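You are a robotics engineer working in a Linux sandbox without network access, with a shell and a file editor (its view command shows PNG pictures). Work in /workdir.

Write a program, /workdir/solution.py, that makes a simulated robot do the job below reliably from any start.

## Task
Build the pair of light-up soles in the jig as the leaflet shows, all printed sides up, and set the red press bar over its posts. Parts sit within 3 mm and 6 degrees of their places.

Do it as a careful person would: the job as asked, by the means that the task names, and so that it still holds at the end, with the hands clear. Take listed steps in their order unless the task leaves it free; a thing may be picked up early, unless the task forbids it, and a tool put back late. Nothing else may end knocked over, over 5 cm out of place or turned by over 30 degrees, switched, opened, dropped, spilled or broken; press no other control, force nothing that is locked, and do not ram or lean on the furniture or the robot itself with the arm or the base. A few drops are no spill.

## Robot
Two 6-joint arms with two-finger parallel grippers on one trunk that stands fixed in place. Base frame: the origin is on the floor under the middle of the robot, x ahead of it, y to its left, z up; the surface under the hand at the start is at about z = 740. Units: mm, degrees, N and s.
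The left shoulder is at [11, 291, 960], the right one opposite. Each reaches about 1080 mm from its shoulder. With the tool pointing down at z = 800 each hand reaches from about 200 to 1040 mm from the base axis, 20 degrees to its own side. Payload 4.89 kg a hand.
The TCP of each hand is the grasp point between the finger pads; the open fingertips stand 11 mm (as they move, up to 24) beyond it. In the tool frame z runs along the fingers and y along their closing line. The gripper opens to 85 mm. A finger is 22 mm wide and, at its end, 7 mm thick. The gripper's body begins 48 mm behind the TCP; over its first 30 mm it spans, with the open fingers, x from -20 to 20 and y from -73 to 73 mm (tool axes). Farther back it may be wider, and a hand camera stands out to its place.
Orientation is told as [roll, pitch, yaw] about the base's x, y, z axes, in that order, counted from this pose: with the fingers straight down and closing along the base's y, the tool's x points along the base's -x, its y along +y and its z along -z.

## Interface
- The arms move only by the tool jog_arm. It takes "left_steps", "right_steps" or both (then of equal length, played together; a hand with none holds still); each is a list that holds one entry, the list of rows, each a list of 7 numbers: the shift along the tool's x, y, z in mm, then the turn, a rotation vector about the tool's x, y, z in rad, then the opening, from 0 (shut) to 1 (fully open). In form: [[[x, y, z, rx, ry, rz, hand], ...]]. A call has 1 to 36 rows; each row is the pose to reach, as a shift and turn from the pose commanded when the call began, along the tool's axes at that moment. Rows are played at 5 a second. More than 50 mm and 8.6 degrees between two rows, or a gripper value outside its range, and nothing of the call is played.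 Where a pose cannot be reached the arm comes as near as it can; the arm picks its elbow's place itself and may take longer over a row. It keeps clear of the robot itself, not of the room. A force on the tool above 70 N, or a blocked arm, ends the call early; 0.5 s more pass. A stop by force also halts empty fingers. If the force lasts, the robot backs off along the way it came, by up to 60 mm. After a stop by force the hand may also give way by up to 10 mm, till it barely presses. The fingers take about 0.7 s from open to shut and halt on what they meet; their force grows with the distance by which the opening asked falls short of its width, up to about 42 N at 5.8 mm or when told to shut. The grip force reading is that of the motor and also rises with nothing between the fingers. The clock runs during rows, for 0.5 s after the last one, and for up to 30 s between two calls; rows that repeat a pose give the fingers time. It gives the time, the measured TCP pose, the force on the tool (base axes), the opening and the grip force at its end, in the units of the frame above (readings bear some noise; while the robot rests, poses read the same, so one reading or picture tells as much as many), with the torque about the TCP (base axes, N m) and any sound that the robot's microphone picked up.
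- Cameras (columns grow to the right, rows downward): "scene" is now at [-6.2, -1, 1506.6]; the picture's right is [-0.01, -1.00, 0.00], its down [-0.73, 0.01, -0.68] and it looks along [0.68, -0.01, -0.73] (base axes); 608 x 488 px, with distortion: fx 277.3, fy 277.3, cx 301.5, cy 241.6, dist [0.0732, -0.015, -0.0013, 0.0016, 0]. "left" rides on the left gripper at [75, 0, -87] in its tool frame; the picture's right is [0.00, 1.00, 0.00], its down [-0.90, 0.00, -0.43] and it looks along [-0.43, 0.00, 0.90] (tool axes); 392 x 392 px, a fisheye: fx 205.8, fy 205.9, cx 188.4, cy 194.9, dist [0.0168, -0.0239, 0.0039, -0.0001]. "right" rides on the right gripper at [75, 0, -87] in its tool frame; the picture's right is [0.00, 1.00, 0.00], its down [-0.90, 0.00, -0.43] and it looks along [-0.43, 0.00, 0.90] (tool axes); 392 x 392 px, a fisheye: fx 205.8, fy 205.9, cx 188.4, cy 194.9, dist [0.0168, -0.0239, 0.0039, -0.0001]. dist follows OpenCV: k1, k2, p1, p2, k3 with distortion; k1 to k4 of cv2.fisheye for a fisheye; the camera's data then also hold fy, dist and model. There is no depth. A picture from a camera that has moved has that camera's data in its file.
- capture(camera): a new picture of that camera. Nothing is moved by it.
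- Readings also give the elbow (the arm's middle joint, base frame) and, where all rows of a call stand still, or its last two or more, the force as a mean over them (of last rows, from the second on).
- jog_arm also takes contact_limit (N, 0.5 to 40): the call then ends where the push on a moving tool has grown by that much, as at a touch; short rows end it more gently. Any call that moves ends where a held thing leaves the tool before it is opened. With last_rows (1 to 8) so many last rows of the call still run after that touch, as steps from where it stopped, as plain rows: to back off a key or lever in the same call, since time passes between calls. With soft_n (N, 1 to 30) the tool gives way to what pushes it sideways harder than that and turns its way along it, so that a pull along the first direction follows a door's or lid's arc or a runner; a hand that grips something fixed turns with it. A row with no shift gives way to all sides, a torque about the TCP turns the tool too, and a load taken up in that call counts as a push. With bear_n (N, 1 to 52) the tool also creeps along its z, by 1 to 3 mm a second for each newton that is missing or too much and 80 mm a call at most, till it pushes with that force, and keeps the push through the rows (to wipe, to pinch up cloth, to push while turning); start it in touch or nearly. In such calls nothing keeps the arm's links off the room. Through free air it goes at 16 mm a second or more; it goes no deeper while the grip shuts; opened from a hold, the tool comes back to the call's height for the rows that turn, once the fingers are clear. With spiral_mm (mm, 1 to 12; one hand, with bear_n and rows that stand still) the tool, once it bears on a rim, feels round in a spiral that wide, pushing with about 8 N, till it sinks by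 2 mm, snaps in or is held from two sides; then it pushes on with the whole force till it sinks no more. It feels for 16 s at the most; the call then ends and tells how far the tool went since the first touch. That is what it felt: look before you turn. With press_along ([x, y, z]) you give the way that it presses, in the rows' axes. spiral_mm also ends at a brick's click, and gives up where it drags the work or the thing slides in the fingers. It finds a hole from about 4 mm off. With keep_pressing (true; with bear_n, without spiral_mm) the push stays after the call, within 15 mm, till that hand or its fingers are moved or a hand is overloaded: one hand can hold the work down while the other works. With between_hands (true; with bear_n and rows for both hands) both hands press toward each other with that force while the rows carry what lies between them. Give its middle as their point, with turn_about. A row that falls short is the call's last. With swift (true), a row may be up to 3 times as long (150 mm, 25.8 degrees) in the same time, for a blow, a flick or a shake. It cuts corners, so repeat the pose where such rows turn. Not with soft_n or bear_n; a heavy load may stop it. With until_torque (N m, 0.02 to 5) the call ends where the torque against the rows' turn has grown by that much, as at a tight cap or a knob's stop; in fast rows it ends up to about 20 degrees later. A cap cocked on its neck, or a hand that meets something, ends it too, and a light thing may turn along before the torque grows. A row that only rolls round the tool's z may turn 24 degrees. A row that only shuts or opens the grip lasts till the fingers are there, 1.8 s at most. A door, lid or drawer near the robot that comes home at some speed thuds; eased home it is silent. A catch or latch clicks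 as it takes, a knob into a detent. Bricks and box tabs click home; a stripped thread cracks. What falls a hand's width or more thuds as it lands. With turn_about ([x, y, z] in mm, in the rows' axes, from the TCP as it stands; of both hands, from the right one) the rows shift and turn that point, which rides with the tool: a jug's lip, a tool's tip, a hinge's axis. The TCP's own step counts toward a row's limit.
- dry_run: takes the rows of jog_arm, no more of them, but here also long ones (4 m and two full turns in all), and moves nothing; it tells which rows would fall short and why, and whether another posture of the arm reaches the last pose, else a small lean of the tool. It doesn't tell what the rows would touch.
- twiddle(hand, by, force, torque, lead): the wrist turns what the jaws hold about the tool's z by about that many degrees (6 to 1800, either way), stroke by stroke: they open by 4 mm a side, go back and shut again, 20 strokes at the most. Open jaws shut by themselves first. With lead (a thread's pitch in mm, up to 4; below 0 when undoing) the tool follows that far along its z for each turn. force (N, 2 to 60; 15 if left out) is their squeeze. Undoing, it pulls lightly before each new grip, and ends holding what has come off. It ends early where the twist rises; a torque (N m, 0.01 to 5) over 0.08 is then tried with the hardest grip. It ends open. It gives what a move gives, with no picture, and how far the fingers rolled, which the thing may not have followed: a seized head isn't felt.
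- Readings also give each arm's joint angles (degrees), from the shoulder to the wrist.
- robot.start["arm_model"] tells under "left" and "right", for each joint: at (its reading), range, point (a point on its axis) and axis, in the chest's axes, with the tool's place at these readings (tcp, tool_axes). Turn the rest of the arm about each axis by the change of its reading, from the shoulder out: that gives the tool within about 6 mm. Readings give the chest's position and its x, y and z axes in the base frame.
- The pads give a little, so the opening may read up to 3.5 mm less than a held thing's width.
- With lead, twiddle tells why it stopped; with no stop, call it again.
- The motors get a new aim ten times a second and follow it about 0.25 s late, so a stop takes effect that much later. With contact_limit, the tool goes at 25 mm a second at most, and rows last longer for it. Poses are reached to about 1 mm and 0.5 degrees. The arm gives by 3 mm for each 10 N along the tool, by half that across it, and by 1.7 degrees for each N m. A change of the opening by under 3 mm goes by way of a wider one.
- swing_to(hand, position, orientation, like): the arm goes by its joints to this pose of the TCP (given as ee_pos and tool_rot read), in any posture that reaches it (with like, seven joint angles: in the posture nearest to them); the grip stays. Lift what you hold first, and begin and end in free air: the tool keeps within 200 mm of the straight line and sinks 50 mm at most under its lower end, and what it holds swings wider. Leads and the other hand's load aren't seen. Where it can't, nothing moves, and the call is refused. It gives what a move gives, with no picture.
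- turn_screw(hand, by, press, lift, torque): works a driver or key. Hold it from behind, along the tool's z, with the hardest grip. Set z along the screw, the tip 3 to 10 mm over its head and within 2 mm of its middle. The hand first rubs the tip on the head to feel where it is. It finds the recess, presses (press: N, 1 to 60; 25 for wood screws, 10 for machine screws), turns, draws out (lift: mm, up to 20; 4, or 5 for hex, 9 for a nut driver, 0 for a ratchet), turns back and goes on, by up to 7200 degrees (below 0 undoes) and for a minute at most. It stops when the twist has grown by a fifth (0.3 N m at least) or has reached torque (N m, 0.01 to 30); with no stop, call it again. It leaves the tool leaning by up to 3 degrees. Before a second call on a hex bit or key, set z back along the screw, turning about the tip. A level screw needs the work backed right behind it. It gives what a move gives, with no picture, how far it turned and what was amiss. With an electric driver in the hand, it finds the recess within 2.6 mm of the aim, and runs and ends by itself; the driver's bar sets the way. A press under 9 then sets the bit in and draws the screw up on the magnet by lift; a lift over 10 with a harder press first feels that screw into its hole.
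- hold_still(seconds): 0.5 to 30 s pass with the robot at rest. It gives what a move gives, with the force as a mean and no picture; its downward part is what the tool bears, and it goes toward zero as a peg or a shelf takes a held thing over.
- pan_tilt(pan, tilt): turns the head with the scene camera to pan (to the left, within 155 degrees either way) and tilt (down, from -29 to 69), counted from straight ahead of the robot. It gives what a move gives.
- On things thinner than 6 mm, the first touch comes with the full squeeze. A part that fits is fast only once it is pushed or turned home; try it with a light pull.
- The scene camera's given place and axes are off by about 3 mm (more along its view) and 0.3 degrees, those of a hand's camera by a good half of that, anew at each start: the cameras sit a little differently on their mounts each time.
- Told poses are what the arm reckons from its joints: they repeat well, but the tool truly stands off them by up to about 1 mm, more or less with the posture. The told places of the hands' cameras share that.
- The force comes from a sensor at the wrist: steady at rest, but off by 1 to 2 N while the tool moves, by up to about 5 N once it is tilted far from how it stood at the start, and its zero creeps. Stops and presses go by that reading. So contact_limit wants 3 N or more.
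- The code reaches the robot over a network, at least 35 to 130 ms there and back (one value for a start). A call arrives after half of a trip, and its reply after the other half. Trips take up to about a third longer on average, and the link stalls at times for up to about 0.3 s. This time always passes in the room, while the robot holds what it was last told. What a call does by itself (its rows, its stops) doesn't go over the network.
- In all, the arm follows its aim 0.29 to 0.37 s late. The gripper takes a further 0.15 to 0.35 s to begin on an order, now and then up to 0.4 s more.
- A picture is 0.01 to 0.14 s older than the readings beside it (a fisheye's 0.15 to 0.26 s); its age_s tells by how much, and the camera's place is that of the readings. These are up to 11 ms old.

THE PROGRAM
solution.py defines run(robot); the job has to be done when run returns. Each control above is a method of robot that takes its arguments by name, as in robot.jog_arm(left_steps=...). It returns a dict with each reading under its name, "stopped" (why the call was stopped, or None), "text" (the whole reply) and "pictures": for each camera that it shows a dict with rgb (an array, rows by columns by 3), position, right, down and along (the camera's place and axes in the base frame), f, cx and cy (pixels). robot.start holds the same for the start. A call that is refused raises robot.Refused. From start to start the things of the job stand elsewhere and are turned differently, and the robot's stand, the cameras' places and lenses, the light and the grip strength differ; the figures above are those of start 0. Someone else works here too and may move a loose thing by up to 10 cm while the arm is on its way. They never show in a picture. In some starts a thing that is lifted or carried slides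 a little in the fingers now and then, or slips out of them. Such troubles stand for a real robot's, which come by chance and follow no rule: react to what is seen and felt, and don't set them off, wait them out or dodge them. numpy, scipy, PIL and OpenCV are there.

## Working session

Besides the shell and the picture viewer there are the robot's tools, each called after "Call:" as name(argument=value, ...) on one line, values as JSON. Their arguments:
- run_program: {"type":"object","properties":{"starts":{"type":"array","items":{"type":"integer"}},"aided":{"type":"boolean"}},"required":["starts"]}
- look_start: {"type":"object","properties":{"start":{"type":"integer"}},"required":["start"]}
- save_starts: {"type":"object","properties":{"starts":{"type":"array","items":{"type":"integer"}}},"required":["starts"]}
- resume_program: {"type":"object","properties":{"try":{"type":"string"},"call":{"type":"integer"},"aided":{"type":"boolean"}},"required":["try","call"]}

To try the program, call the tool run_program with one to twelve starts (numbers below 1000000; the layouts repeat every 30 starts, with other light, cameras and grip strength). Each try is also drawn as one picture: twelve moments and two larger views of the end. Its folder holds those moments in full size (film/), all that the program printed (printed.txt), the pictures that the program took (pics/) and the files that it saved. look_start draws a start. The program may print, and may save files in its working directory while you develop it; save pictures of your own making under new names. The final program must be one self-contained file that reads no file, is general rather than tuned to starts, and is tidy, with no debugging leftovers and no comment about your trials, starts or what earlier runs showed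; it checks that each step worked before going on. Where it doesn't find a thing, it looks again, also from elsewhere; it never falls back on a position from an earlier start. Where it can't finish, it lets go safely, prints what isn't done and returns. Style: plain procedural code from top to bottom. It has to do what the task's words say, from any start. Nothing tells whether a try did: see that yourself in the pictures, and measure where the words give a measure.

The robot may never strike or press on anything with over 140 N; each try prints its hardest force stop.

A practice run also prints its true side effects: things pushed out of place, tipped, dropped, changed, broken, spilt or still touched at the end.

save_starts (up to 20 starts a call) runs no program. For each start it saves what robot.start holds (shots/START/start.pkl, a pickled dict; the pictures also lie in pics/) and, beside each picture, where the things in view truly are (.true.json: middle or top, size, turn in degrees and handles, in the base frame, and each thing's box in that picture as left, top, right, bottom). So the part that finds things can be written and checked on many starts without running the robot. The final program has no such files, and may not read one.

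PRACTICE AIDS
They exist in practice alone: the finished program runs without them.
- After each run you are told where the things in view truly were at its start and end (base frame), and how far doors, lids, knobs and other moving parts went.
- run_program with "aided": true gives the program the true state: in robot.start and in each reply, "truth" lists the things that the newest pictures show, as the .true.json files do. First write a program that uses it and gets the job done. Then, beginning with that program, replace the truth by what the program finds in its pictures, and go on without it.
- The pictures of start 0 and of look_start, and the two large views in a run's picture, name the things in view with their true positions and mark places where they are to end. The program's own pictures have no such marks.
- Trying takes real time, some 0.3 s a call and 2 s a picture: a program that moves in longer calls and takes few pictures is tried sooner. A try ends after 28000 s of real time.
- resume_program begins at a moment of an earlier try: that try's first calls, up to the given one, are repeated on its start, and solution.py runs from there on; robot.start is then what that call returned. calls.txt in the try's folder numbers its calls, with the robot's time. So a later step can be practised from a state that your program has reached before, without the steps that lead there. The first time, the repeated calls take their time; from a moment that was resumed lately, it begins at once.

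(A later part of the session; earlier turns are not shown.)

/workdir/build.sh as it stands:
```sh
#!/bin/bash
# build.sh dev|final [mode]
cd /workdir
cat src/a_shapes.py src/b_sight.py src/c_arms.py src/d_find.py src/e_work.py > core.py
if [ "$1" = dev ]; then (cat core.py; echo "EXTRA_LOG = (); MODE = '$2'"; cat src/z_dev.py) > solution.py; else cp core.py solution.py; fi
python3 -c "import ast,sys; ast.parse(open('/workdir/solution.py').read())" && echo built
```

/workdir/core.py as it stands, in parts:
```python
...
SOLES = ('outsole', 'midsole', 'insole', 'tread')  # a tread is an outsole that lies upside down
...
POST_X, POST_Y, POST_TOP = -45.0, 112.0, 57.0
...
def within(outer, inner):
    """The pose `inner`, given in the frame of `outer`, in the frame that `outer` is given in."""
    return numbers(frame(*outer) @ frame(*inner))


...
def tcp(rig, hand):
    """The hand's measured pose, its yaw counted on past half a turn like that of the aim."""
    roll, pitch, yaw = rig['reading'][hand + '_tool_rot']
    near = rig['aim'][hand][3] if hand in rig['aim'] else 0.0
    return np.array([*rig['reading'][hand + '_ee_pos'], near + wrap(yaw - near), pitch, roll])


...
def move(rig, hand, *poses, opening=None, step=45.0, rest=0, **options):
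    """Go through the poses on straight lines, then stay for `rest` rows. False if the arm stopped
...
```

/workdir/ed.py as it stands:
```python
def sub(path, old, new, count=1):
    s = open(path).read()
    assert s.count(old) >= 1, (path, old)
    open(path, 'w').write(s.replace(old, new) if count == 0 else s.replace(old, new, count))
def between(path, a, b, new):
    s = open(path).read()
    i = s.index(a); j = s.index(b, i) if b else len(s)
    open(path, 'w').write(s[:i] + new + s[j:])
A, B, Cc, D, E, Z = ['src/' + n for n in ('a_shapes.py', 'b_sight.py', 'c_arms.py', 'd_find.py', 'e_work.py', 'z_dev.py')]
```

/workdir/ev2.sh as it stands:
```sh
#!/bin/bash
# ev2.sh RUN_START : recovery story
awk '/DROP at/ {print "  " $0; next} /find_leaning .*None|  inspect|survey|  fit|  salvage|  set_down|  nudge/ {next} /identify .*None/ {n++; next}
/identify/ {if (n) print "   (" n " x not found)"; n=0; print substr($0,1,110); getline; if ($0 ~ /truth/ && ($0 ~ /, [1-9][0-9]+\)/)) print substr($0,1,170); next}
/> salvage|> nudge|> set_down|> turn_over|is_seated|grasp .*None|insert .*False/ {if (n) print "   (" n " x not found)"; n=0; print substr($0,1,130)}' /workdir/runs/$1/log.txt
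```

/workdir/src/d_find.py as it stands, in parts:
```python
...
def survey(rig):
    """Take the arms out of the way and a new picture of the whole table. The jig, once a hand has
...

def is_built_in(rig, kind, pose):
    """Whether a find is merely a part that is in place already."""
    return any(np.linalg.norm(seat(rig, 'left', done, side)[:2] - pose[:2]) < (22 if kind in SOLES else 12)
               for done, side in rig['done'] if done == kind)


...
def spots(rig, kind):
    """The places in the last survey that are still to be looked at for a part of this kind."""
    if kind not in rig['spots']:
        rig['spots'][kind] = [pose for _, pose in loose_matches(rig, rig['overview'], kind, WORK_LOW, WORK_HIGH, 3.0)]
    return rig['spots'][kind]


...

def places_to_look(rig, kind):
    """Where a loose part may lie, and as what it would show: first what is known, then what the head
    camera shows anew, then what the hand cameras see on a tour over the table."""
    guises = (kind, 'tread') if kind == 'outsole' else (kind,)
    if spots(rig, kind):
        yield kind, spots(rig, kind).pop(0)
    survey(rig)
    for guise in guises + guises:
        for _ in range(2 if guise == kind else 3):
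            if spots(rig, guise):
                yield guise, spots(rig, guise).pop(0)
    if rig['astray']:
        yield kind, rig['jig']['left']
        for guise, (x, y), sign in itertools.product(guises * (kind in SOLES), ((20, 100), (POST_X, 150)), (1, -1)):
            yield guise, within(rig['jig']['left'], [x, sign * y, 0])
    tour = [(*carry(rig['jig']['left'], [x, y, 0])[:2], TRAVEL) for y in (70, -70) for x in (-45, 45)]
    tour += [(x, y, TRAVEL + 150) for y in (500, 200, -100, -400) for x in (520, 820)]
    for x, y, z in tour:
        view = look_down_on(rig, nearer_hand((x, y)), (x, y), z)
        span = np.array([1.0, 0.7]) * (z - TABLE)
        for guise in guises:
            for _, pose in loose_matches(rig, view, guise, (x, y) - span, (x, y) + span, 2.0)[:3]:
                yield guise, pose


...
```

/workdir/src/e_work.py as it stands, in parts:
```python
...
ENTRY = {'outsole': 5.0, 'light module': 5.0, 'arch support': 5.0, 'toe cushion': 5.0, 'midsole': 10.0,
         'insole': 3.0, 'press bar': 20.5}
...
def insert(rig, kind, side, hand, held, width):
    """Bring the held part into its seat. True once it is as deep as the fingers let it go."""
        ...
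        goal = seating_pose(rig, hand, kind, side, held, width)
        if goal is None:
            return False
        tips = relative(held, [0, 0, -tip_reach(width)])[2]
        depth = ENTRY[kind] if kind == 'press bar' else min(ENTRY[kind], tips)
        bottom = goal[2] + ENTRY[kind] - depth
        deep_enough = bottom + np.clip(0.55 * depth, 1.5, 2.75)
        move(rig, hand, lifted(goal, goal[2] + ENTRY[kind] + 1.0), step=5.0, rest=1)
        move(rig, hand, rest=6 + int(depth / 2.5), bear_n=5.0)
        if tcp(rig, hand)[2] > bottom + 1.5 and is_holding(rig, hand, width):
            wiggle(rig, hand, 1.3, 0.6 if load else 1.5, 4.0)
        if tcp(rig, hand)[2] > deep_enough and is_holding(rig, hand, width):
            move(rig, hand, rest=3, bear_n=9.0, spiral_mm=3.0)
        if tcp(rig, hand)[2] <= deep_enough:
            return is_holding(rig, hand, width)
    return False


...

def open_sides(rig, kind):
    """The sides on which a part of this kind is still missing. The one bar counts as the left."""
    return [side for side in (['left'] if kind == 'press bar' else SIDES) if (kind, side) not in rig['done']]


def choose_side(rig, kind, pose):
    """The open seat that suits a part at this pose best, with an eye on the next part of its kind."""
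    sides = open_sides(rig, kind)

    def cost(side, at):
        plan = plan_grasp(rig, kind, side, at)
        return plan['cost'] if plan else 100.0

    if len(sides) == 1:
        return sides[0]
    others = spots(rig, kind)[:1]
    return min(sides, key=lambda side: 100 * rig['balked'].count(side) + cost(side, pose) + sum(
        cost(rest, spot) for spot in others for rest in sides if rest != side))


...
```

```bash
cd /workdir && cat > /tmp/e7.py <<'EOF'
import sys; sys.path.insert(0, '/workdir')
from ed import *
between(D, "def places_to_look(", "    tour = [(*carry", '''def places_to_look(rig, kind):
    """Where a loose part may lie, and as what it would show: first what is known, then what the head
    camera shows anew, then what the hand cameras see over the jig and on a tour over the table."""
    guises = (kind, 'tread') if kind == 'outsole' else (kind,)
    points = [(0, 0)] + [(20, 100), (20, -100), (POST_X, 150), (POST_X, -150)] * (kind in SOLES)
    over_jig = [(guise, within(rig['jig']['left'], [x, y, 0])) for x, y in points for guise in guises if rig['astray']]
    if kind in SOLES and len(open_sides(rig, kind)) == 2:  # one that fell on the jig would be in its mate's way
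        yield from over_jig
    if spots(rig, kind):
        yield kind, spots(rig, kind).pop(0)
    survey(rig)
    for guise in guises + guises:
        for _ in range(2 if guise == kind else 3):
            if spots(rig, guise):
                yield guise, spots(rig, guise).pop(0)
    yield from over_jig
''')
sub(E, '''        move(rig, hand, rest=6 + int(depth / 2.5), bear_n=5.0)
''', '''        move(rig, hand, rest=6 + int(depth / 2.5), bear_n=5.0)
        if tcp(rig, hand)[2] > goal[2] + ENTRY[kind] + 5:  # something lies in the way
            return False
''')
s = open(E).read()
i = s.index("def open_sides("); j = s.index("def choose_side(")
block = s[i:j]
open(E, 'w').write(s[:i] + s[j:])
sub(D, "def is_built_in(", block + "def is_built_in(")
EOF
python3 /tmp/e7.py; awk 'length > 120 {print FILENAME": "FNR}' src/[a-e]_*.py; ./build.sh dev resume:035_start140:45; sed -n '/^# ---.* the job/,/^def from_above/p' src/e_work.py
```

```text
built
# ---------------------------------------------------------------- the job


def choose_side(rig, kind, pose):
    """The open seat that suits a part at this pose best, with an eye on the next part of its kind."""
    sides = open_sides(rig, kind)

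    def cost(side, at):
        plan = plan_grasp(rig, kind, side, at)
        return plan['cost'] if plan else 100.0

    if len(sides) == 1:
        return sides[0]
    others = spots(rig, kind)[:1]
    return min(sides, key=lambda side: 100 * rig['balked'].count(side) + cost(side, pose) + sum(
        cost(rest, spot) for spot in others for rest in sides if rest != side))


def from_above(kind, pose):
```

Call:
resume_program(try="035_start140", call=45, aided=true)

```text
start 140: the program ran to its end; ended at 286 s after 96 calls; force stops 0; side effects: none; picture: runs/036_start140/film.png
truly, at the start (base frame, mm): left outsole middle [707.0, -53.0, 749.0], turned -96.0 degrees; light module middle [843.0, 163.0, 746.0], turned -16.0 degrees; arch support middle [973.0, -153.0, 746.0], turned -140.0 degrees; toe cushion middle [847.0, 28.0, 746.0], turned -65.0 degrees; left midsole middle [644.0, 503.0, 759.0], turned -62.0 degrees; left insole middle [678.0, -284.0, 758.0], turned -79.0 degrees; right outsole middle [643.0, 332.0, 749.0], turned -73.0 degrees; light module middle [823.0, 613.0, 746.0], turned -33.0 degrees; arch support middle [836.0, -189.0, 746.0], turned 139.0 degrees; toe cushion middle [806.0, -246.0, 746.0], turned -61.0 degrees; right midsole middle [658.0, -194.0, 759.0], turned -76.0 degrees; right insole middle [598.0, 584.0, 758.0], turned -59.0 degrees; press bar middle [916.0, -327.0, 752.0], turned 93.0 degrees; wooden rest middle [665.0, -240.0, 748.0], turned -77.0 degrees; wooden rest middle [618.0, 542.0, 748.0], turned -61.0 degrees; leaflet middle [1033.0, 183.0, 873.0], turned -83.0 degrees
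truly, at the end (base frame, mm): left outsole middle [715.0, 202.0, 757.0], turned -90.0 degrees; light module middle [843.0, 163.0, 746.0], turned -16.0 degrees; arch support middle [973.0, -153.0, 746.0], turned -140.0 degrees; toe cushion middle [847.0, 28.0, 746.0], turned -65.0 degrees; left insole middle [678.0, -284.0, 758.0], turned -79.0 degrees; right outsole middle [715.0, 97.0, 757.0], turned -90.0 degrees; arch support middle [836.0, -189.0, 746.0], turned 139.0 degrees; toe cushion middle [806.0, -246.0, 746.0], turned -61.0 degrees; right midsole middle [658.0, -194.0, 759.0], turned -76.0 degrees; right insole middle [598.0, 584.0, 758.0], turned -59.0 degrees; press bar middle [916.0, -327.0, 752.0], turned 93.0 degrees; leaflet middle [1033.0, 183.0, 873.0], turned -83.0 degrees; wooden rest middle [665.0, -240.0, 748.0], turned -77.0 degrees
END ok outsole
END [285s c96] 2 done; views 25 cpu 30
```

```bash
cd /workdir && ./ev2.sh 036_start140 | grep -v "^        truth" | cut -c1-140; ./build.sh dev resume:035_start143:43
```

```text
   (3 x not found)
[109s c9]   identify [tread] -> [left (681.21 174.12 752.84 2.32 -0.23 -0.37)] 
[111s c11]   identify [tread] -> [left (681.4 174.26 752.78 2.26 -0.44 0.11)] 
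[120s c17] > turn_over [ left tread (28.19 0.03 -25.43 -0.17 -0.41 -0.12) 58.50] {}
[155s c29] > set_down [ right outsole right (681.4 174.26 752.78 2.26 -0.44 0.11) (38.18 0.17 -24.61 -179.83 0.41 -0.12) 73.00] {}
   (8 x not found)
[212s c55]   identify [outsole] -> [left (707.16 -52.53 739.9 -6.08 -0.09 -0.09)] 
[221s c58]   identify [outsole] -> [left (706.84 -53.51 740.02 -6.16 -0.06 -0.02)] 
[248s c75]   is_seated [right outsole left] -> True 
[257s c79]   identify [outsole] -> [right (529.71 201.64 740.16 -60.07 -0.09 0.01)] 
[285s c96]   is_seated [left outsole right] -> True 
built
```

Call:
resume_program(try="035_start143", call=43, aided=true)

```text
start 143: the program ran to its end; ended at 212 s after 75 calls; force stops 0; side effects: none; picture: runs/037_start143/film.png
truly, at the start (base frame, mm): left outsole middle [560.0, 19.0, 749.0], turned 93.0 degrees; light module middle [744.0, 152.0, 746.0], turned 4.0 degrees; arch support middle [784.0, 79.0, 746.0], turned -77.0 degrees; toe cushion middle [745.0, 12.0, 746.0], turned 84.0 degrees; left midsole middle [491.0, 501.0, 759.0], turned -89.0 degrees; left insole middle [551.0, -195.0, 758.0], turned -91.0 degrees; right outsole middle [549.0, 364.0, 749.0], turned -85.0 degrees; light module middle [723.0, 379.0, 746.0], turned -157.0 degrees; arch support middle [719.0, -185.0, 746.0], turned -67.0 degrees; toe cushion middle [726.0, -87.0, 746.0], turned 57.0 degrees; right midsole middle [550.0, -103.0, 759.0], turned -88.0 degrees; right insole middle [488.0, 594.0, 758.0], turned -86.0 degrees; press bar middle [753.0, -319.0, 752.0], turned -168.0 degrees; wooden rest middle [547.0, -149.0, 748.0], turned -89.0 degrees; leaflet middle [959.0, 235.0, 873.0], turned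 -92.0 degrees; wooden rest middle [486.0, 547.0, 748.0], turned -88.0 degrees
truly, at the end (base frame, mm): left outsole middle [616.0, 252.0, 757.0], turned -90.0 degrees; light module middle [744.0, 152.0, 746.0], turned 4.0 degrees; arch support middle [784.0, 79.0, 746.0], turned -77.0 degrees; toe cushion middle [745.0, 12.0, 746.0], turned 84.0 degrees; left insole middle [551.0, -195.0, 758.0], turned -91.0 degrees; right outsole middle [615.0, 147.0, 757.0], turned -90.0 degrees; light module middle [723.0, 379.0, 746.0], turned -157.0 degrees; arch support middle [719.0, -185.0, 746.0], turned -67.0 degrees; toe cushion middle [726.0, -87.0, 746.0], turned 57.0 degrees; right midsole middle [550.0, -103.0, 759.0], turned -88.0 degrees; press bar middle [753.0, -319.0, 752.0], turned -168.0 degrees; leaflet middle [959.0, 235.0, 873.0], turned -92.0 degrees; wooden rest middle [547.0, -149.0, 748.0], turned -89.0 degrees; green last middle [620.0, -870.0, 773.0], turned -102.0 degrees
END ok outsole
END [211s c75] 2 done; views 17 cpu 7
```

```bash
cd /workdir && ./build.sh final && cp solution.py final_v2.py && md5sum solution.py final_v1.py final_v2.py && wc -l solution.py && python3 -m pyflakes solution.py 2>&1 | head; awk 'length>120' solution.py | head; grep -n -i -E "debug|trial|start [0-9]|run [0-9]|dev|open\(|truth|pickle" solution.py | head -30
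```

```text
built
1b227a27cbaad357b9dbd8b554960cab  solution.py
21be061d095887de3d874633823cae3e  final_v1.py
1b227a27cbaad357b9dbd8b554960cab  final_v2.py
1644 solution.py
python3.13: No module named pyflakes
219:# The turn after which a thing looks the same, and the turn between two trials of its pattern.
221:TRIAL_TURN = {'light module': 15, 'arch support': 15, 'toe cushion': 15, 'press bar': 3, 'leaflet': 2, 'jig': 3}
399:    step = TRIAL_TURN.get(kind, 6)
```

```bash
cd /workdir && sed -n 1,420p solution.py
```

```text
"""Build the pair of light-up soles in the jig and set the press bar over its posts.

The head camera finds the things roughly. The hand cameras measure them by fitting their known
outlines to the edges in the pictures: before each grasp, in the fingers, and in their seats.

A pose is [x, y, z, yaw, pitch, roll] in mm and degrees. A part's frame lies in the middle of its
underside, x along its length (to the toe). A hand's frame lies in the TCP, z up along the fingers,
y along their closing line, with the camera on the -x side. The dict `rig` holds the robot, its last
reading and all that has been measured and done so far.
"""
import itertools

import cv2
import numpy as np
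from scipy.interpolate import CubicSpline
from scipy.ndimage import gaussian_filter1d, minimum_filter1d
from scipy.spatial.transform import Rotation

# ---------------------------------------------------------------- the things

TABLE = 740.0
SIDES = {'left': 1, 'right': -1}
STEPS = ['outsole', 'light module', 'arch support', 'toe cushion', 'midsole', 'insole', 'press bar']
SOLES = ('outsole', 'midsole', 'insole', 'tread')  # a tread is an outsole that lies upside down
THIN = ('midsole', 'insole')
HEIGHT = {'outsole': 19.0, 'tread': 19.0, 'light module': 12.0, 'arch support': 12.0, 'toe cushion': 12.0,
          'midsole': 7.0, 'insole': 4.5, 'press bar': 24.0, 'jig': 13.0, 'leaflet': 0.0, 'arch outline': 12.0}
COLOUR = {'outsole': 'white', 'tread': 'purple', 'light module': 'green', 'arch support': 'black',
          'toe cushion': 'orange', 'midsole': 'grey', 'insole': 'purple', 'press bar': 'red'}
# Outline of the left insole; the other layers and the jig's cavities follow it at a distance.
SOLE = np.array([
    (80.2, -2.0), (77.6, 10.3), (70.7, 20.7), (60.2, 27.4), (47.9, 31.1), (35.0, 32.6), (19.9, 31.4),
    (4.9, 29.1), (-10.0, 26.9), (-25.0, 25.7), (-40.0, 25.4), (-55.0, 25.5), (-65.9, 23.6),
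    (-74.2, 18.7), (-79.1, 10.2), (-80.2, 0.0), (-79.4, -10.3), (-74.8, -19.2), (-66.1, -24.2),
    (-55.0, -25.9), (-40.0, -25.2), (-25.0, -24.4), (-10.0, -24.9), (5.1, -27.5), (20.0, -30.7),
    (35.0, -32.5), (48.0, -32.2), (60.2, -29.6), (70.9, -24.0), (78.1, -14.6)])
# Inserts: half length, half width and corner radius, and the middle of the pocket in a left sole.
INSERTS = {'light module': (14.1, 10.95, 3.6), 'arch support': (17.85, 8.0, 8.0),
           'toe cushion': (16.9, 16.9, 16.9)}
POCKETS = {'light module': (-53.7, -0.6), 'arch support': (-10.9, -0.6), 'toe cushion': (39.9, -0.6)}
POCKET_FLOOR, OUTSOLE_FLOOR, CHAMFER = 4.0, 9.0, 1.0
# Where a part bears its print: from and to along it, and how far to either side.
PRINTS = {'light module': (-11, 11, 8), 'midsole': (60, 74, 11), 'insole': (-66, -26, 15), 'tread': (-66, -26, 15)}
CAVITY_Y, CAVITY_FLOOR, RIM_TOP = 52.5, 8.0, 27.0
POST_X, POST_Y, POST_TOP = -45.0, 112.0, 57.0
PAD_HEIGHT, PAD_X = 10.0, 52.5  # the two pads under the bar
REST_TOP = 16.0
LEAFLET_HALF, LEAFLET_TOP, LEAFLET_SLOPE = 210.0, 265.0, 0.5


def frame(x, y, z, yaw=0.0, pitch=0.0, roll=0.0):
    """The 4 x 4 matrix of a pose."""
    matrix = np.eye(4)
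    matrix[:3, :3] = Rotation.from_euler('ZYX', [yaw, pitch, roll], degrees=True).as_matrix()
    matrix[:3, 3] = x, y, z
    return matrix


def numbers(matrix):
    """The pose of a 4 x 4 matrix."""
    return np.r_[matrix[:3, 3], Rotation.from_matrix(matrix[:3, :3]).as_euler('ZYX', degrees=True)]


def within(outer, inner):
    """The pose `inner`, given in the frame of `outer`, in the frame that `outer` is given in."""
    return numbers(frame(*outer) @ frame(*inner))


def relative(outer, pose):
    """The pose in the frame of `outer`."""
    return numbers(np.linalg.inv(frame(*outer)) @ frame(*pose))


def carry(pose, points):
    """Points given in the frame of the pose, in the frame that the pose is given in."""
    matrix = frame(*pose)
    return np.asarray(points, float) @ matrix[:3, :3].T + matrix[:3, 3]


def wrap(angle, period=360.0):
    return (angle + period / 2) % period - period / 2


def at_height(points, z):
    return np.c_[points, np.broadcast_to(z, len(points))]


def sole_outline(side='left', grow=0.0, y=0.0):
    """Points and outward normals round a sole."""
    closed = np.vstack([SOLE, SOLE[:1]])
    along = np.r_[0, np.cumsum(np.linalg.norm(np.diff(closed, axis=0), axis=1))]
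    curve = CubicSpline(along, closed, bc_type='periodic')
    stations = np.linspace(0, along[-1], 130, endpoint=False)
    normals = curve(stations, 1)[:, ::-1] * [1, -1]
    normals /= np.linalg.norm(normals, axis=1)[:, None]
    mirror = [1, SIDES[side]]
    return (curve(stations) + grow * normals + [0, y]) * mirror, normals * mirror


def box_outline(half_x, half_y, radius, middle=(0, 0), grow=0.0, spacing=2.0):
    """Points and outward normals round a box with rounded corners."""
    corners = np.array([(1, 1), (-1, 1), (-1, -1), (1, -1)]) * [half_x - radius, half_y - radius]
    points, normals = [], []
    for k in range(4):
        arc = np.radians(90 * k + np.linspace(0, 90, 2 + int(1.6 * (radius + grow) / spacing)))
        run = corners[(k + 1) % 4] - corners[k]
        shares = np.linspace(0, 1, 2 + int(np.linalg.norm(run) / spacing))[1:-1]
        angles = np.r_[arc, np.full(len(shares), arc[-1])]
        outward = np.c_[np.cos(angles), np.sin(angles)]
        points.append(corners[k] + np.outer(np.r_[0 * arc, shares], run) + (radius + grow) * outward)
        normals.append(outward)
    return np.vstack(points) + middle, np.vstack(normals)


def pocket_outline(insert, side='left', grow=0.0):
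    return box_outline(*INSERTS[insert], np.multiply(POCKETS[insert], [1, SIDES[side]]), grow)


def footprint(kind, side='left', grow=0.0):
    """Points and outward normals round a part."""
    if kind in SOLES:
        return sole_outline(side, grow + (3.9 if kind in ('outsole', 'tread') else 0.0))
    if kind == 'press bar':
        return box_outline(125.7, 14.0, 0.5, grow=grow, spacing=3.0)
    return box_outline(*INSERTS[kind], grow=grow, spacing=1.5)


# Mixes of red, green and blue that fall off across an edge, from a thing to what surrounds it.
BRIGHTER, ANY_CHANGE = (0.33, 0.33, 0.33), (0.0, 0.0, 0.0)
TINT = {'light module': (-0.5, 1.0, -0.5), 'arch support': (0.62, 0.0, -0.7),
        'toe cushion': (0.5, 0.0, -0.5), 'insole': (0.5, -1.0, 0.5), 'press bar': (0.7, -0.7, 0.0)}


def edge_model(kind, side='left', filled=(), where='table'):
    """The edges of a thing, a row for each point: x, y, the normal, the height of the edge where
    the wall under it faces the camera and where it does not (nan: unused), and the colour mix.
    An insert shows other edges on the 'table', on the 'jig', in the 'hand' and in its 'seat'."""
    rows = []

    def add(outline, facing, averted, mix, hole=False):
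        points, normals = outline
        rest = np.tile([facing, averted, *mix], (len(points), 1))
        rows.append(np.c_[points, -normals if hole else normals, rest])

    top = HEIGHT[kind]
    if kind == 'jig':
        for cavity in SIDES:
            add(sole_outline(cavity, 4.74, CAVITY_Y), CAVITY_FLOOR, top, np.negative(BRIGHTER), hole=True)
        add(box_outline(99.8, 129.6, 8.0, spacing=8.0), np.nan, top, (0.7, 0.0, -0.7))
    elif kind == 'outsole':
        add(footprint(kind, side), np.nan, top, BRIGHTER)
        add(sole_outline(side, 0.6), top, top, BRIGHTER, hole=True)
        for insert in INSERTS:
            if insert not in filled:
                add(pocket_outline(insert, side, 0.15), np.nan, OUTSOLE_FLOOR, BRIGHTER, hole=True)
                add(pocket_outline(insert, side, 0.15), POCKET_FLOOR, np.nan, (-0.5, 1.0, -0.5), hole=True)
    elif kind == 'midsole':
        add(footprint(kind, side), np.nan, top, ANY_CHANGE)
        for insert in INSERTS:
            add(pocket_outline(insert, side, 0.85), np.nan, top, ANY_CHANGE, hole=True)
    elif kind == 'insole':
        add(footprint(kind, side, 0.13), top, top, TINT[kind])
    elif kind == 'tread':
        add(footprint(kind, side), top, top, TINT['insole'])
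    elif kind == 'press bar':
        add(footprint(kind), 8.0, top, TINT[kind])
        for y in (-POST_Y, POST_Y):
            add(box_outline(5.5, 5.5, 5.5, (y, 0), spacing=1.5), top, top, TINT[kind], hole=True)
    else:
        edge = top - {'arch support': 0.5, 'toe cushion': 0.9}.get(kind, 0.0)
        foot = OUTSOLE_FLOOR - POCKET_FLOOR if where == 'seat' else CHAMFER
        if kind == 'arch support' and where != 'table':
            add(footprint(kind), edge if where == 'jig' else foot, edge, ANY_CHANGE)
        else:
            add(footprint(kind), foot, edge, TINT[kind])
        if kind == 'light module':
            add(box_outline(6.6, 6.6, 6.6, spacing=1.5), top, top, (0.5, 0.0, 0.5))
    return np.vstack(rows)


def pattern(kind):
    """A thing from above, as patches: colour, weight, outlines of the patch, outlines cut from it."""
    if kind == 'leaflet':
        def strip(x0, x1, y0, y1):
            return np.array([(x0, y0), (x1, y0), (x1, y1), (x0, y1)], float)
        half = LEAFLET_HALF
        sheet = [strip(0, 40, -half, half)]
        return [('pale', 0.4, sheet, []), ('table', -0.6, sheet, []),
                ('table', 0.3, [strip(-25, 0, -half, half)], []),
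                ('table', 0.3, [strip(0, 40, half + 5, half + 45), strip(0, 40, -half - 45, -half - 5)], [])]
    if kind == 'jig':
        plate = [box_outline(100, 130, 8)[0]]
        cavities = [sole_outline(side, 4.0, CAVITY_Y)[0] for side in SIDES]
        return [('dark', 0.6, plate, cavities), ('pale', 0.4, cavities, []), ('dark', -0.4, cavities, []),
                ('dark', -0.3, [box_outline(100, 130, 8, grow=15)[0]], plate)]
    if kind == 'arch outline':  # all that shows of an arch support on the dark jig
        outer, inner, core = ([footprint('arch support', grow=grow)[0]] for grow in (1.5, -1.0, -3.0))
        return [('edge', 0.7, outer, inner), ('edge', -0.7, core, []), ('dark', 0.3, inner, []),
                *((colour, -1.0, inner, []) for colour in ('table', 'white', 'purple'))]
    body = [footprint(kind)[0]]
    ring = [footprint(kind, grow=12.0)[0]], [footprint(kind, grow=3.0)[0]]
    pockets = [pocket_outline(insert)[0] for insert in INSERTS]
    if kind == 'outsole':
        return [('white', 0.6, body, pockets), ('purple', 0.4, pockets, []), ('white', -0.2, pockets, []),
                ('purple', -0.4, body, pockets), ('white', -0.4, *ring)]
    if kind == 'midsole':
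        return [('grey', 1.0, body, pockets), ('grey', -0.7, pockets, []), ('purple', -0.7, pockets, []),
                ('grey', -0.4, *ring)]
    if kind == 'arch support':
        return [('black', 0.75, body, []), ('black', -0.65, *ring), ('table', 0.25, *ring), ('pale', -0.5, *ring)]
    return [(COLOUR[kind], 1.0, body, []), (COLOUR[kind], -1.0, *ring)]


# ---------------------------------------------------------------- pictures

TABLE_COLOUR = np.array([95.0, 120.0, 152.0])
# How far the fingertips stand beyond the TCP, by opening.
TIP_REACH = ([0, 9, 21, 34.5, 47, 59, 72.4, 85.2], [23.6, 23.9, 23.7, 22.8, 21.0, 18.6, 15.1, 10.5])
# The turn after which a thing looks the same, and the turn between two trials of its pattern.
SYMMETRY = {'light module': 180, 'arch support': 180, 'toe cushion': 15, 'press bar': 180, 'arch outline': 180}
TRIAL_TURN = {'light module': 15, 'arch support': 15, 'toe cushion': 15, 'press bar': 3, 'leaflet': 2, 'jig': 3}


def tip_reach(gap):
    return float(np.interp(gap, *TIP_REACH))


def project(view, points):
    """Pixels of points in the base frame."""
    camera, k = view['camera'], view['dist']
    x, y, z = np.moveaxis((points - camera[:3, 3]) @ camera[:3, :3], -1, 0)
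    if view['model'] == 'fisheye':
        radius = np.maximum(np.hypot(x, y), 1e-9)
        angle = np.arctan2(radius, z)
        bent = np.minimum(angle, 1.4) ** 2
        scale = angle * (1 + bent * (k[0] + bent * (k[1] + bent * (k[2] + bent * k[3])))) / radius
        u, v = x * scale, y * scale
    else:
        x, y = x / np.maximum(z, 1.0), y / np.maximum(z, 1.0)
        r2 = np.minimum(x * x + y * y, 3.0)
        scale = 1 + r2 * (k[0] + r2 * (k[1] + r2 * k[4]))
        u = x * scale + 2 * k[2] * x * y + k[3] * (r2 + 2 * x * x)
        v = y * scale + 2 * k[3] * x * y + k[2] * (r2 + 2 * y * y)
    return np.stack([view['f'] * u + view['cx'], view['fy'] * v + view['cy']], -1)


def sample(image, pixels, method=cv2.INTER_LINEAR):
    pixels = np.clip(pixels, -1e3, 1e4).astype(np.float32)
    return cv2.remap(image, pixels[..., 0], pixels[..., 1], method)


def cover(view, mask, points):
    """Clear the mask where the hull of the points shows."""
    pixels = np.clip(project(view, points), -2e3, 2e3)
    cv2.fillConvexPoly(mask, cv2.convexHull(np.round(pixels).astype(np.int32)), 0)


def gripper_blocks(gap):
    """Clouds of points, in the hand's frame, whose hulls hold the gripper."""
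    def box(half_x, y, z):
        return np.array(list(itertools.product((-half_x, half_x), np.linspace(*y, 4), np.linspace(*z, 4))))

    tip, half = -tip_reach(gap), gap / 2
    pad = box(11.2, (half - 0.2, half + 7.5), (tip, tip + 38))
    pad_back = box(7.0, (half + 5, half + 13), (tip + 12, tip + 38))
    joint = box(14.0, (half + 2.5, half + 16), (tip + 38, tip + 52))
    inner_link = np.vstack([box(20, (half + 3, half + 16), (tip + 50, tip + 56)), box(20, (8, 22), (62, 80))])
    outer_link = np.vstack([box(14, (half + 10, half + 36), (tip + 43, tip + 60)), box(14, (30, 70), (55, 85))])
    one_side = [pad, pad_back, joint, inner_link, outer_link, box(20, (0, 22), (54, 90)), box(20, (22, 45), (57, 90))]
    return one_side + [block * [1, -1, 1] for block in one_side]


def log_colour(image):
    """Redness, blueness and brightness on a log scale."""
    red, green, blue = np.moveaxis(np.log(np.maximum(image, 0) + 4.0), -1, 0)
    return red - green, blue - green, (red + green + blue) / 3


def make_view(picture, mount=np.zeros(6), hand_pose=None, gap=85.0):
    """A picture with its colours set by the table's, the camera's place corrected by `mount`, and a
    mask of the pixels that don't show the gripper."""
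    view = {key: picture[key] for key in ('f', 'fy', 'cx', 'cy', 'dist', 'model')}
    view['told'] = np.eye(4)
    view['told'][:3, :3] = Rotation.from_matrix(
        np.array([picture['right'], picture['down'], picture['along']], float).T).as_matrix()
    view['told'][:3, 3] = picture['position']
    view['camera'] = view['told'] @ frame(*mount)
    image = np.asarray(picture['rgb'], np.float32)
    redness, blueness, brightness = log_colour(cv2.GaussianBlur(image, (0, 0), 1.0))
    table = (blueness - redness > 0.3) & (blueness > 0.1) & (brightness > 3.8)
    if table.sum() > 1000:
        image = image * (TABLE_COLOUR / np.median(image[table], axis=0)).astype(np.float32)
    view['image'] = image
    clear = np.ones(image.shape[:2], np.uint8)
    if hand_pose is not None:
        rows, columns = np.indices(clear.shape)
        lens = np.hypot(columns - view['cx'], rows - view['cy']) > 1.03 * view['f']
        clear[lens] = 0
        for block in gripper_blocks(gap):
            cover(view, clear, carry(hand_pose, block))
    view['clear'] = clear
    return view


def hide_leaflet(view, leaflet):
    """Mask the leaflet, whose print shows the parts too."""
    if leaflet is not None:
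        for y in np.linspace(-LEAFLET_HALF, LEAFLET_HALF, 7)[:-1]:
            strip = [(z * LEAFLET_SLOPE, y + dy, z) for dy in (0, LEAFLET_HALF / 3)
                     for z in np.linspace(8, LEAFLET_TOP, 6)]
            cover(view, view['clear'], carry(leaflet, strip))
    return view


def colour_layer(view, colour):
    """How much each pixel has the colour, from 0 to 1."""
    close = view['model'] == 'fisheye'
    image = cv2.GaussianBlur(view['image'], (0, 0), 0.8) if close else view['image']
    red, blue, bright = (a - b for a, b in zip(log_colour(image), log_colour(TABLE_COLOUR)))

    def ramp(value, low, high):
        return np.clip((value - low) / (high - low), 0, 1)

    table = ramp(np.hypot(red, blue), 0.17, 0.09)
    neutral = ramp(np.hypot(red - 0.21, blue + 0.18), 0.19, 0.11)
    layer = {
        'table': lambda: table,
        'edge': lambda: ramp(np.hypot(*np.gradient(cv2.GaussianBlur(bright, (0, 0), 0.6))), 0.01, 0.03)
        * (1 - cv2.dilate(table, np.ones((7, 7), np.uint8))),
        'pale': lambda: neutral * ramp(bright, -0.45, -0.2),
        'grey': lambda: neutral * ramp(bright, -0.45, -0.2) * ramp(bright + 3 * red, 1.1, 0.9),
        'white': lambda: neutral * ramp(bright + 3 * red, 0.7, 0.95) * ramp(bright, -0.45, -0.2),
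        'dark': lambda: neutral * ramp(bright, 0.1, -0.15),
        'black': lambda: ramp(image.max(-1), 105, 75) * (ramp(red - blue, 0.03, 0.15) if close else 1.0)
        * ramp(red - blue, 0.85, 0.6),
        'purple': lambda: ramp(red + blue, 0.2, 0.4) * ramp(blue, -0.08, 0.04),
        'green': lambda: ramp(-red - blue, 0.15, 0.4) * ramp(red, 0.2, 0.1),
        'orange': lambda: ramp(blue, -0.6, -0.85) * ramp(red, 0.55, 0.68) * ramp(bright, -0.7, -0.45),
        'red': lambda: ramp(red, 0.7, 1.0) * ramp(blue, -0.75, -0.55),
    }[colour]()
    return (layer * view['clear']).astype(np.float32)


def hide_hand(view, pose):
    """Mask a hand in the head camera's picture."""
    for low, high, behind in ((-25, 50, 25), (50, 330, 110)):
        cover(view, view['clear'], carry(pose, list(itertools.product((-behind, 45), (-80, 80), (low, high)))))


def ground_grid(low, high, z, cell):
    """Points of a level grid, x along the rows."""
    x, y = np.meshgrid(np.arange(low[0], high[0], cell), np.arange(low[1], high[1], cell), indexing='ij')
    return np.stack([x, y, np.full_like(x, z)], -1)


def colour_share(view, colour, points):
    """How much of the points shows the colour."""
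    return float(sample(colour_layer(view, colour), project(view, points)[None]).mean())


def is_overturned(view, kind, pose):
    """Whether the place of a part's print is in sight and bare, or the bar shows its pads."""
    if kind == 'press bar':
        pads = np.vstack([box_outline(6, 6, 6, (x, 0))[0] for x in (-PAD_X, PAD_X)])
        return colour_share(view, 'black', carry(pose, at_height(pads, HEIGHT[kind] + PAD_HEIGHT))) > 0.4
    if kind not in PRINTS:
        return False
    start, end, half = PRINTS[kind]
    points = carry(pose, ground_grid((start, -half), (end, half), HEIGHT[kind], 0.7))
    shade = np.log(np.maximum(sample(view['image'], project(view, points))[..., 1], 0) + 4)
    detail = cv2.GaussianBlur(shade, (0, 0), 1.0) - cv2.GaussianBlur(shade, (0, 0), 5.0)
    return colour_share(view, COLOUR[kind], points.reshape(-1, 3)) > 0.6 and detail.std() < 0.026


def pattern_kernel(patches, yaw, cell):
    """The patches turned by yaw and drawn as one weighted kernel for each colour."""
    size = int(max(np.linalg.norm(o, axis=1).max() for patch in patches for o in patch[2]) / cell) + 1
    turn = frame(0, 0, 0, yaw)[:2, :2].T
    kernels = {}
    for colour, weight, outlines, cuts in patches:
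        fine = np.zeros((3 * (2 * size + 1),) * 2, np.uint8)
        for shapes, value in ((outlines, 255), (cuts, 0)):
            for outline in shapes:
                pixels = (outline @ turn / cell + size)[:, ::-1] * 3 + 1
                cv2.fillPoly(fine, [np.round(pixels).astype(np.int32)], value)
        patch = cv2.resize(fine, (2 * size + 1,) * 2, interpolation=cv2.INTER_AREA).astype(np.float32)
        kernels[colour] = kernels.get(colour, 0) + patch * (weight / patch.sum())
    return kernels


def detect(view, kind, low, high, cell, base=0.0, count=5):
    """The best matches of a thing's pattern between two corners on the table, for a thing that
    stands `base` above it: (score, pose), the best first. A perfect match scores about 1."""
    patches = pattern(kind)
    margin = max(np.linalg.norm(o, axis=1).max() for patch in patches for o in patch[2])
    grid = ground_grid(np.subtract(low, margin), np.add(high, margin), TABLE + base + 0.7 * HEIGHT[kind], cell)
    pixels = project(view, grid)
    maps = {colour: sample(colour_layer(view, colour), pixels) for colour in {patch[0] for patch in patches}}
    step = TRIAL_TURN.get(kind, 6)
    yaws = np.arange(-44, 45, step) if kind in ('jig', 'leaflet') else np.arange(0, SYMMETRY.get(kind, 360), step)
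    scores = np.array([sum(cv2.filter2D(maps[colour], -1, kernel, borderType=cv2.BORDER_CONSTANT)
                           for colour, kernel in pattern_kernel(patches, yaw, cell).items()) for yaw in yaws])
    best = np.where(((grid[..., :2] >= low) & (grid[..., :2] <= high)).all(-1), scores.max(0), -1.0)
    matches = []
    for _ in range(count):
        i, j = np.unravel_index(best.argmax(), best.shape)
        pose = np.array([*grid[i, j, :2], TABLE + base, wrap(yaws[scores[:, i, j].argmax()]), 0, 0])
        matches.append((float(best[i, j]), pose))
        best[np.linalg.norm(grid[..., :2] - pose[:2], axis=-1) < max(26.0, 0.6 * margin)] = -1.0
    return matches


def trace_edges(view, model, pose, reach):
    """Search `reach` pixels across each edge point in sight for the edge in the picture. Gives the
    points, the pixels found, the directions of search, and which searches found an edge."""
    eye = relative(pose, view['camera'][:3, 3])[:2]
    facing = ((eye - model[:, :2]) * model[:, 2:4]).sum(1) > 0
    points = at_height(model[:, :2], np.where(facing, model[:, 4], model[:, 5]))
    model, points = model[np.isfinite(points[:, 2])], points[np.isfinite(points[:, 2])]
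    pixels = project(view, carry(pose, points))
```

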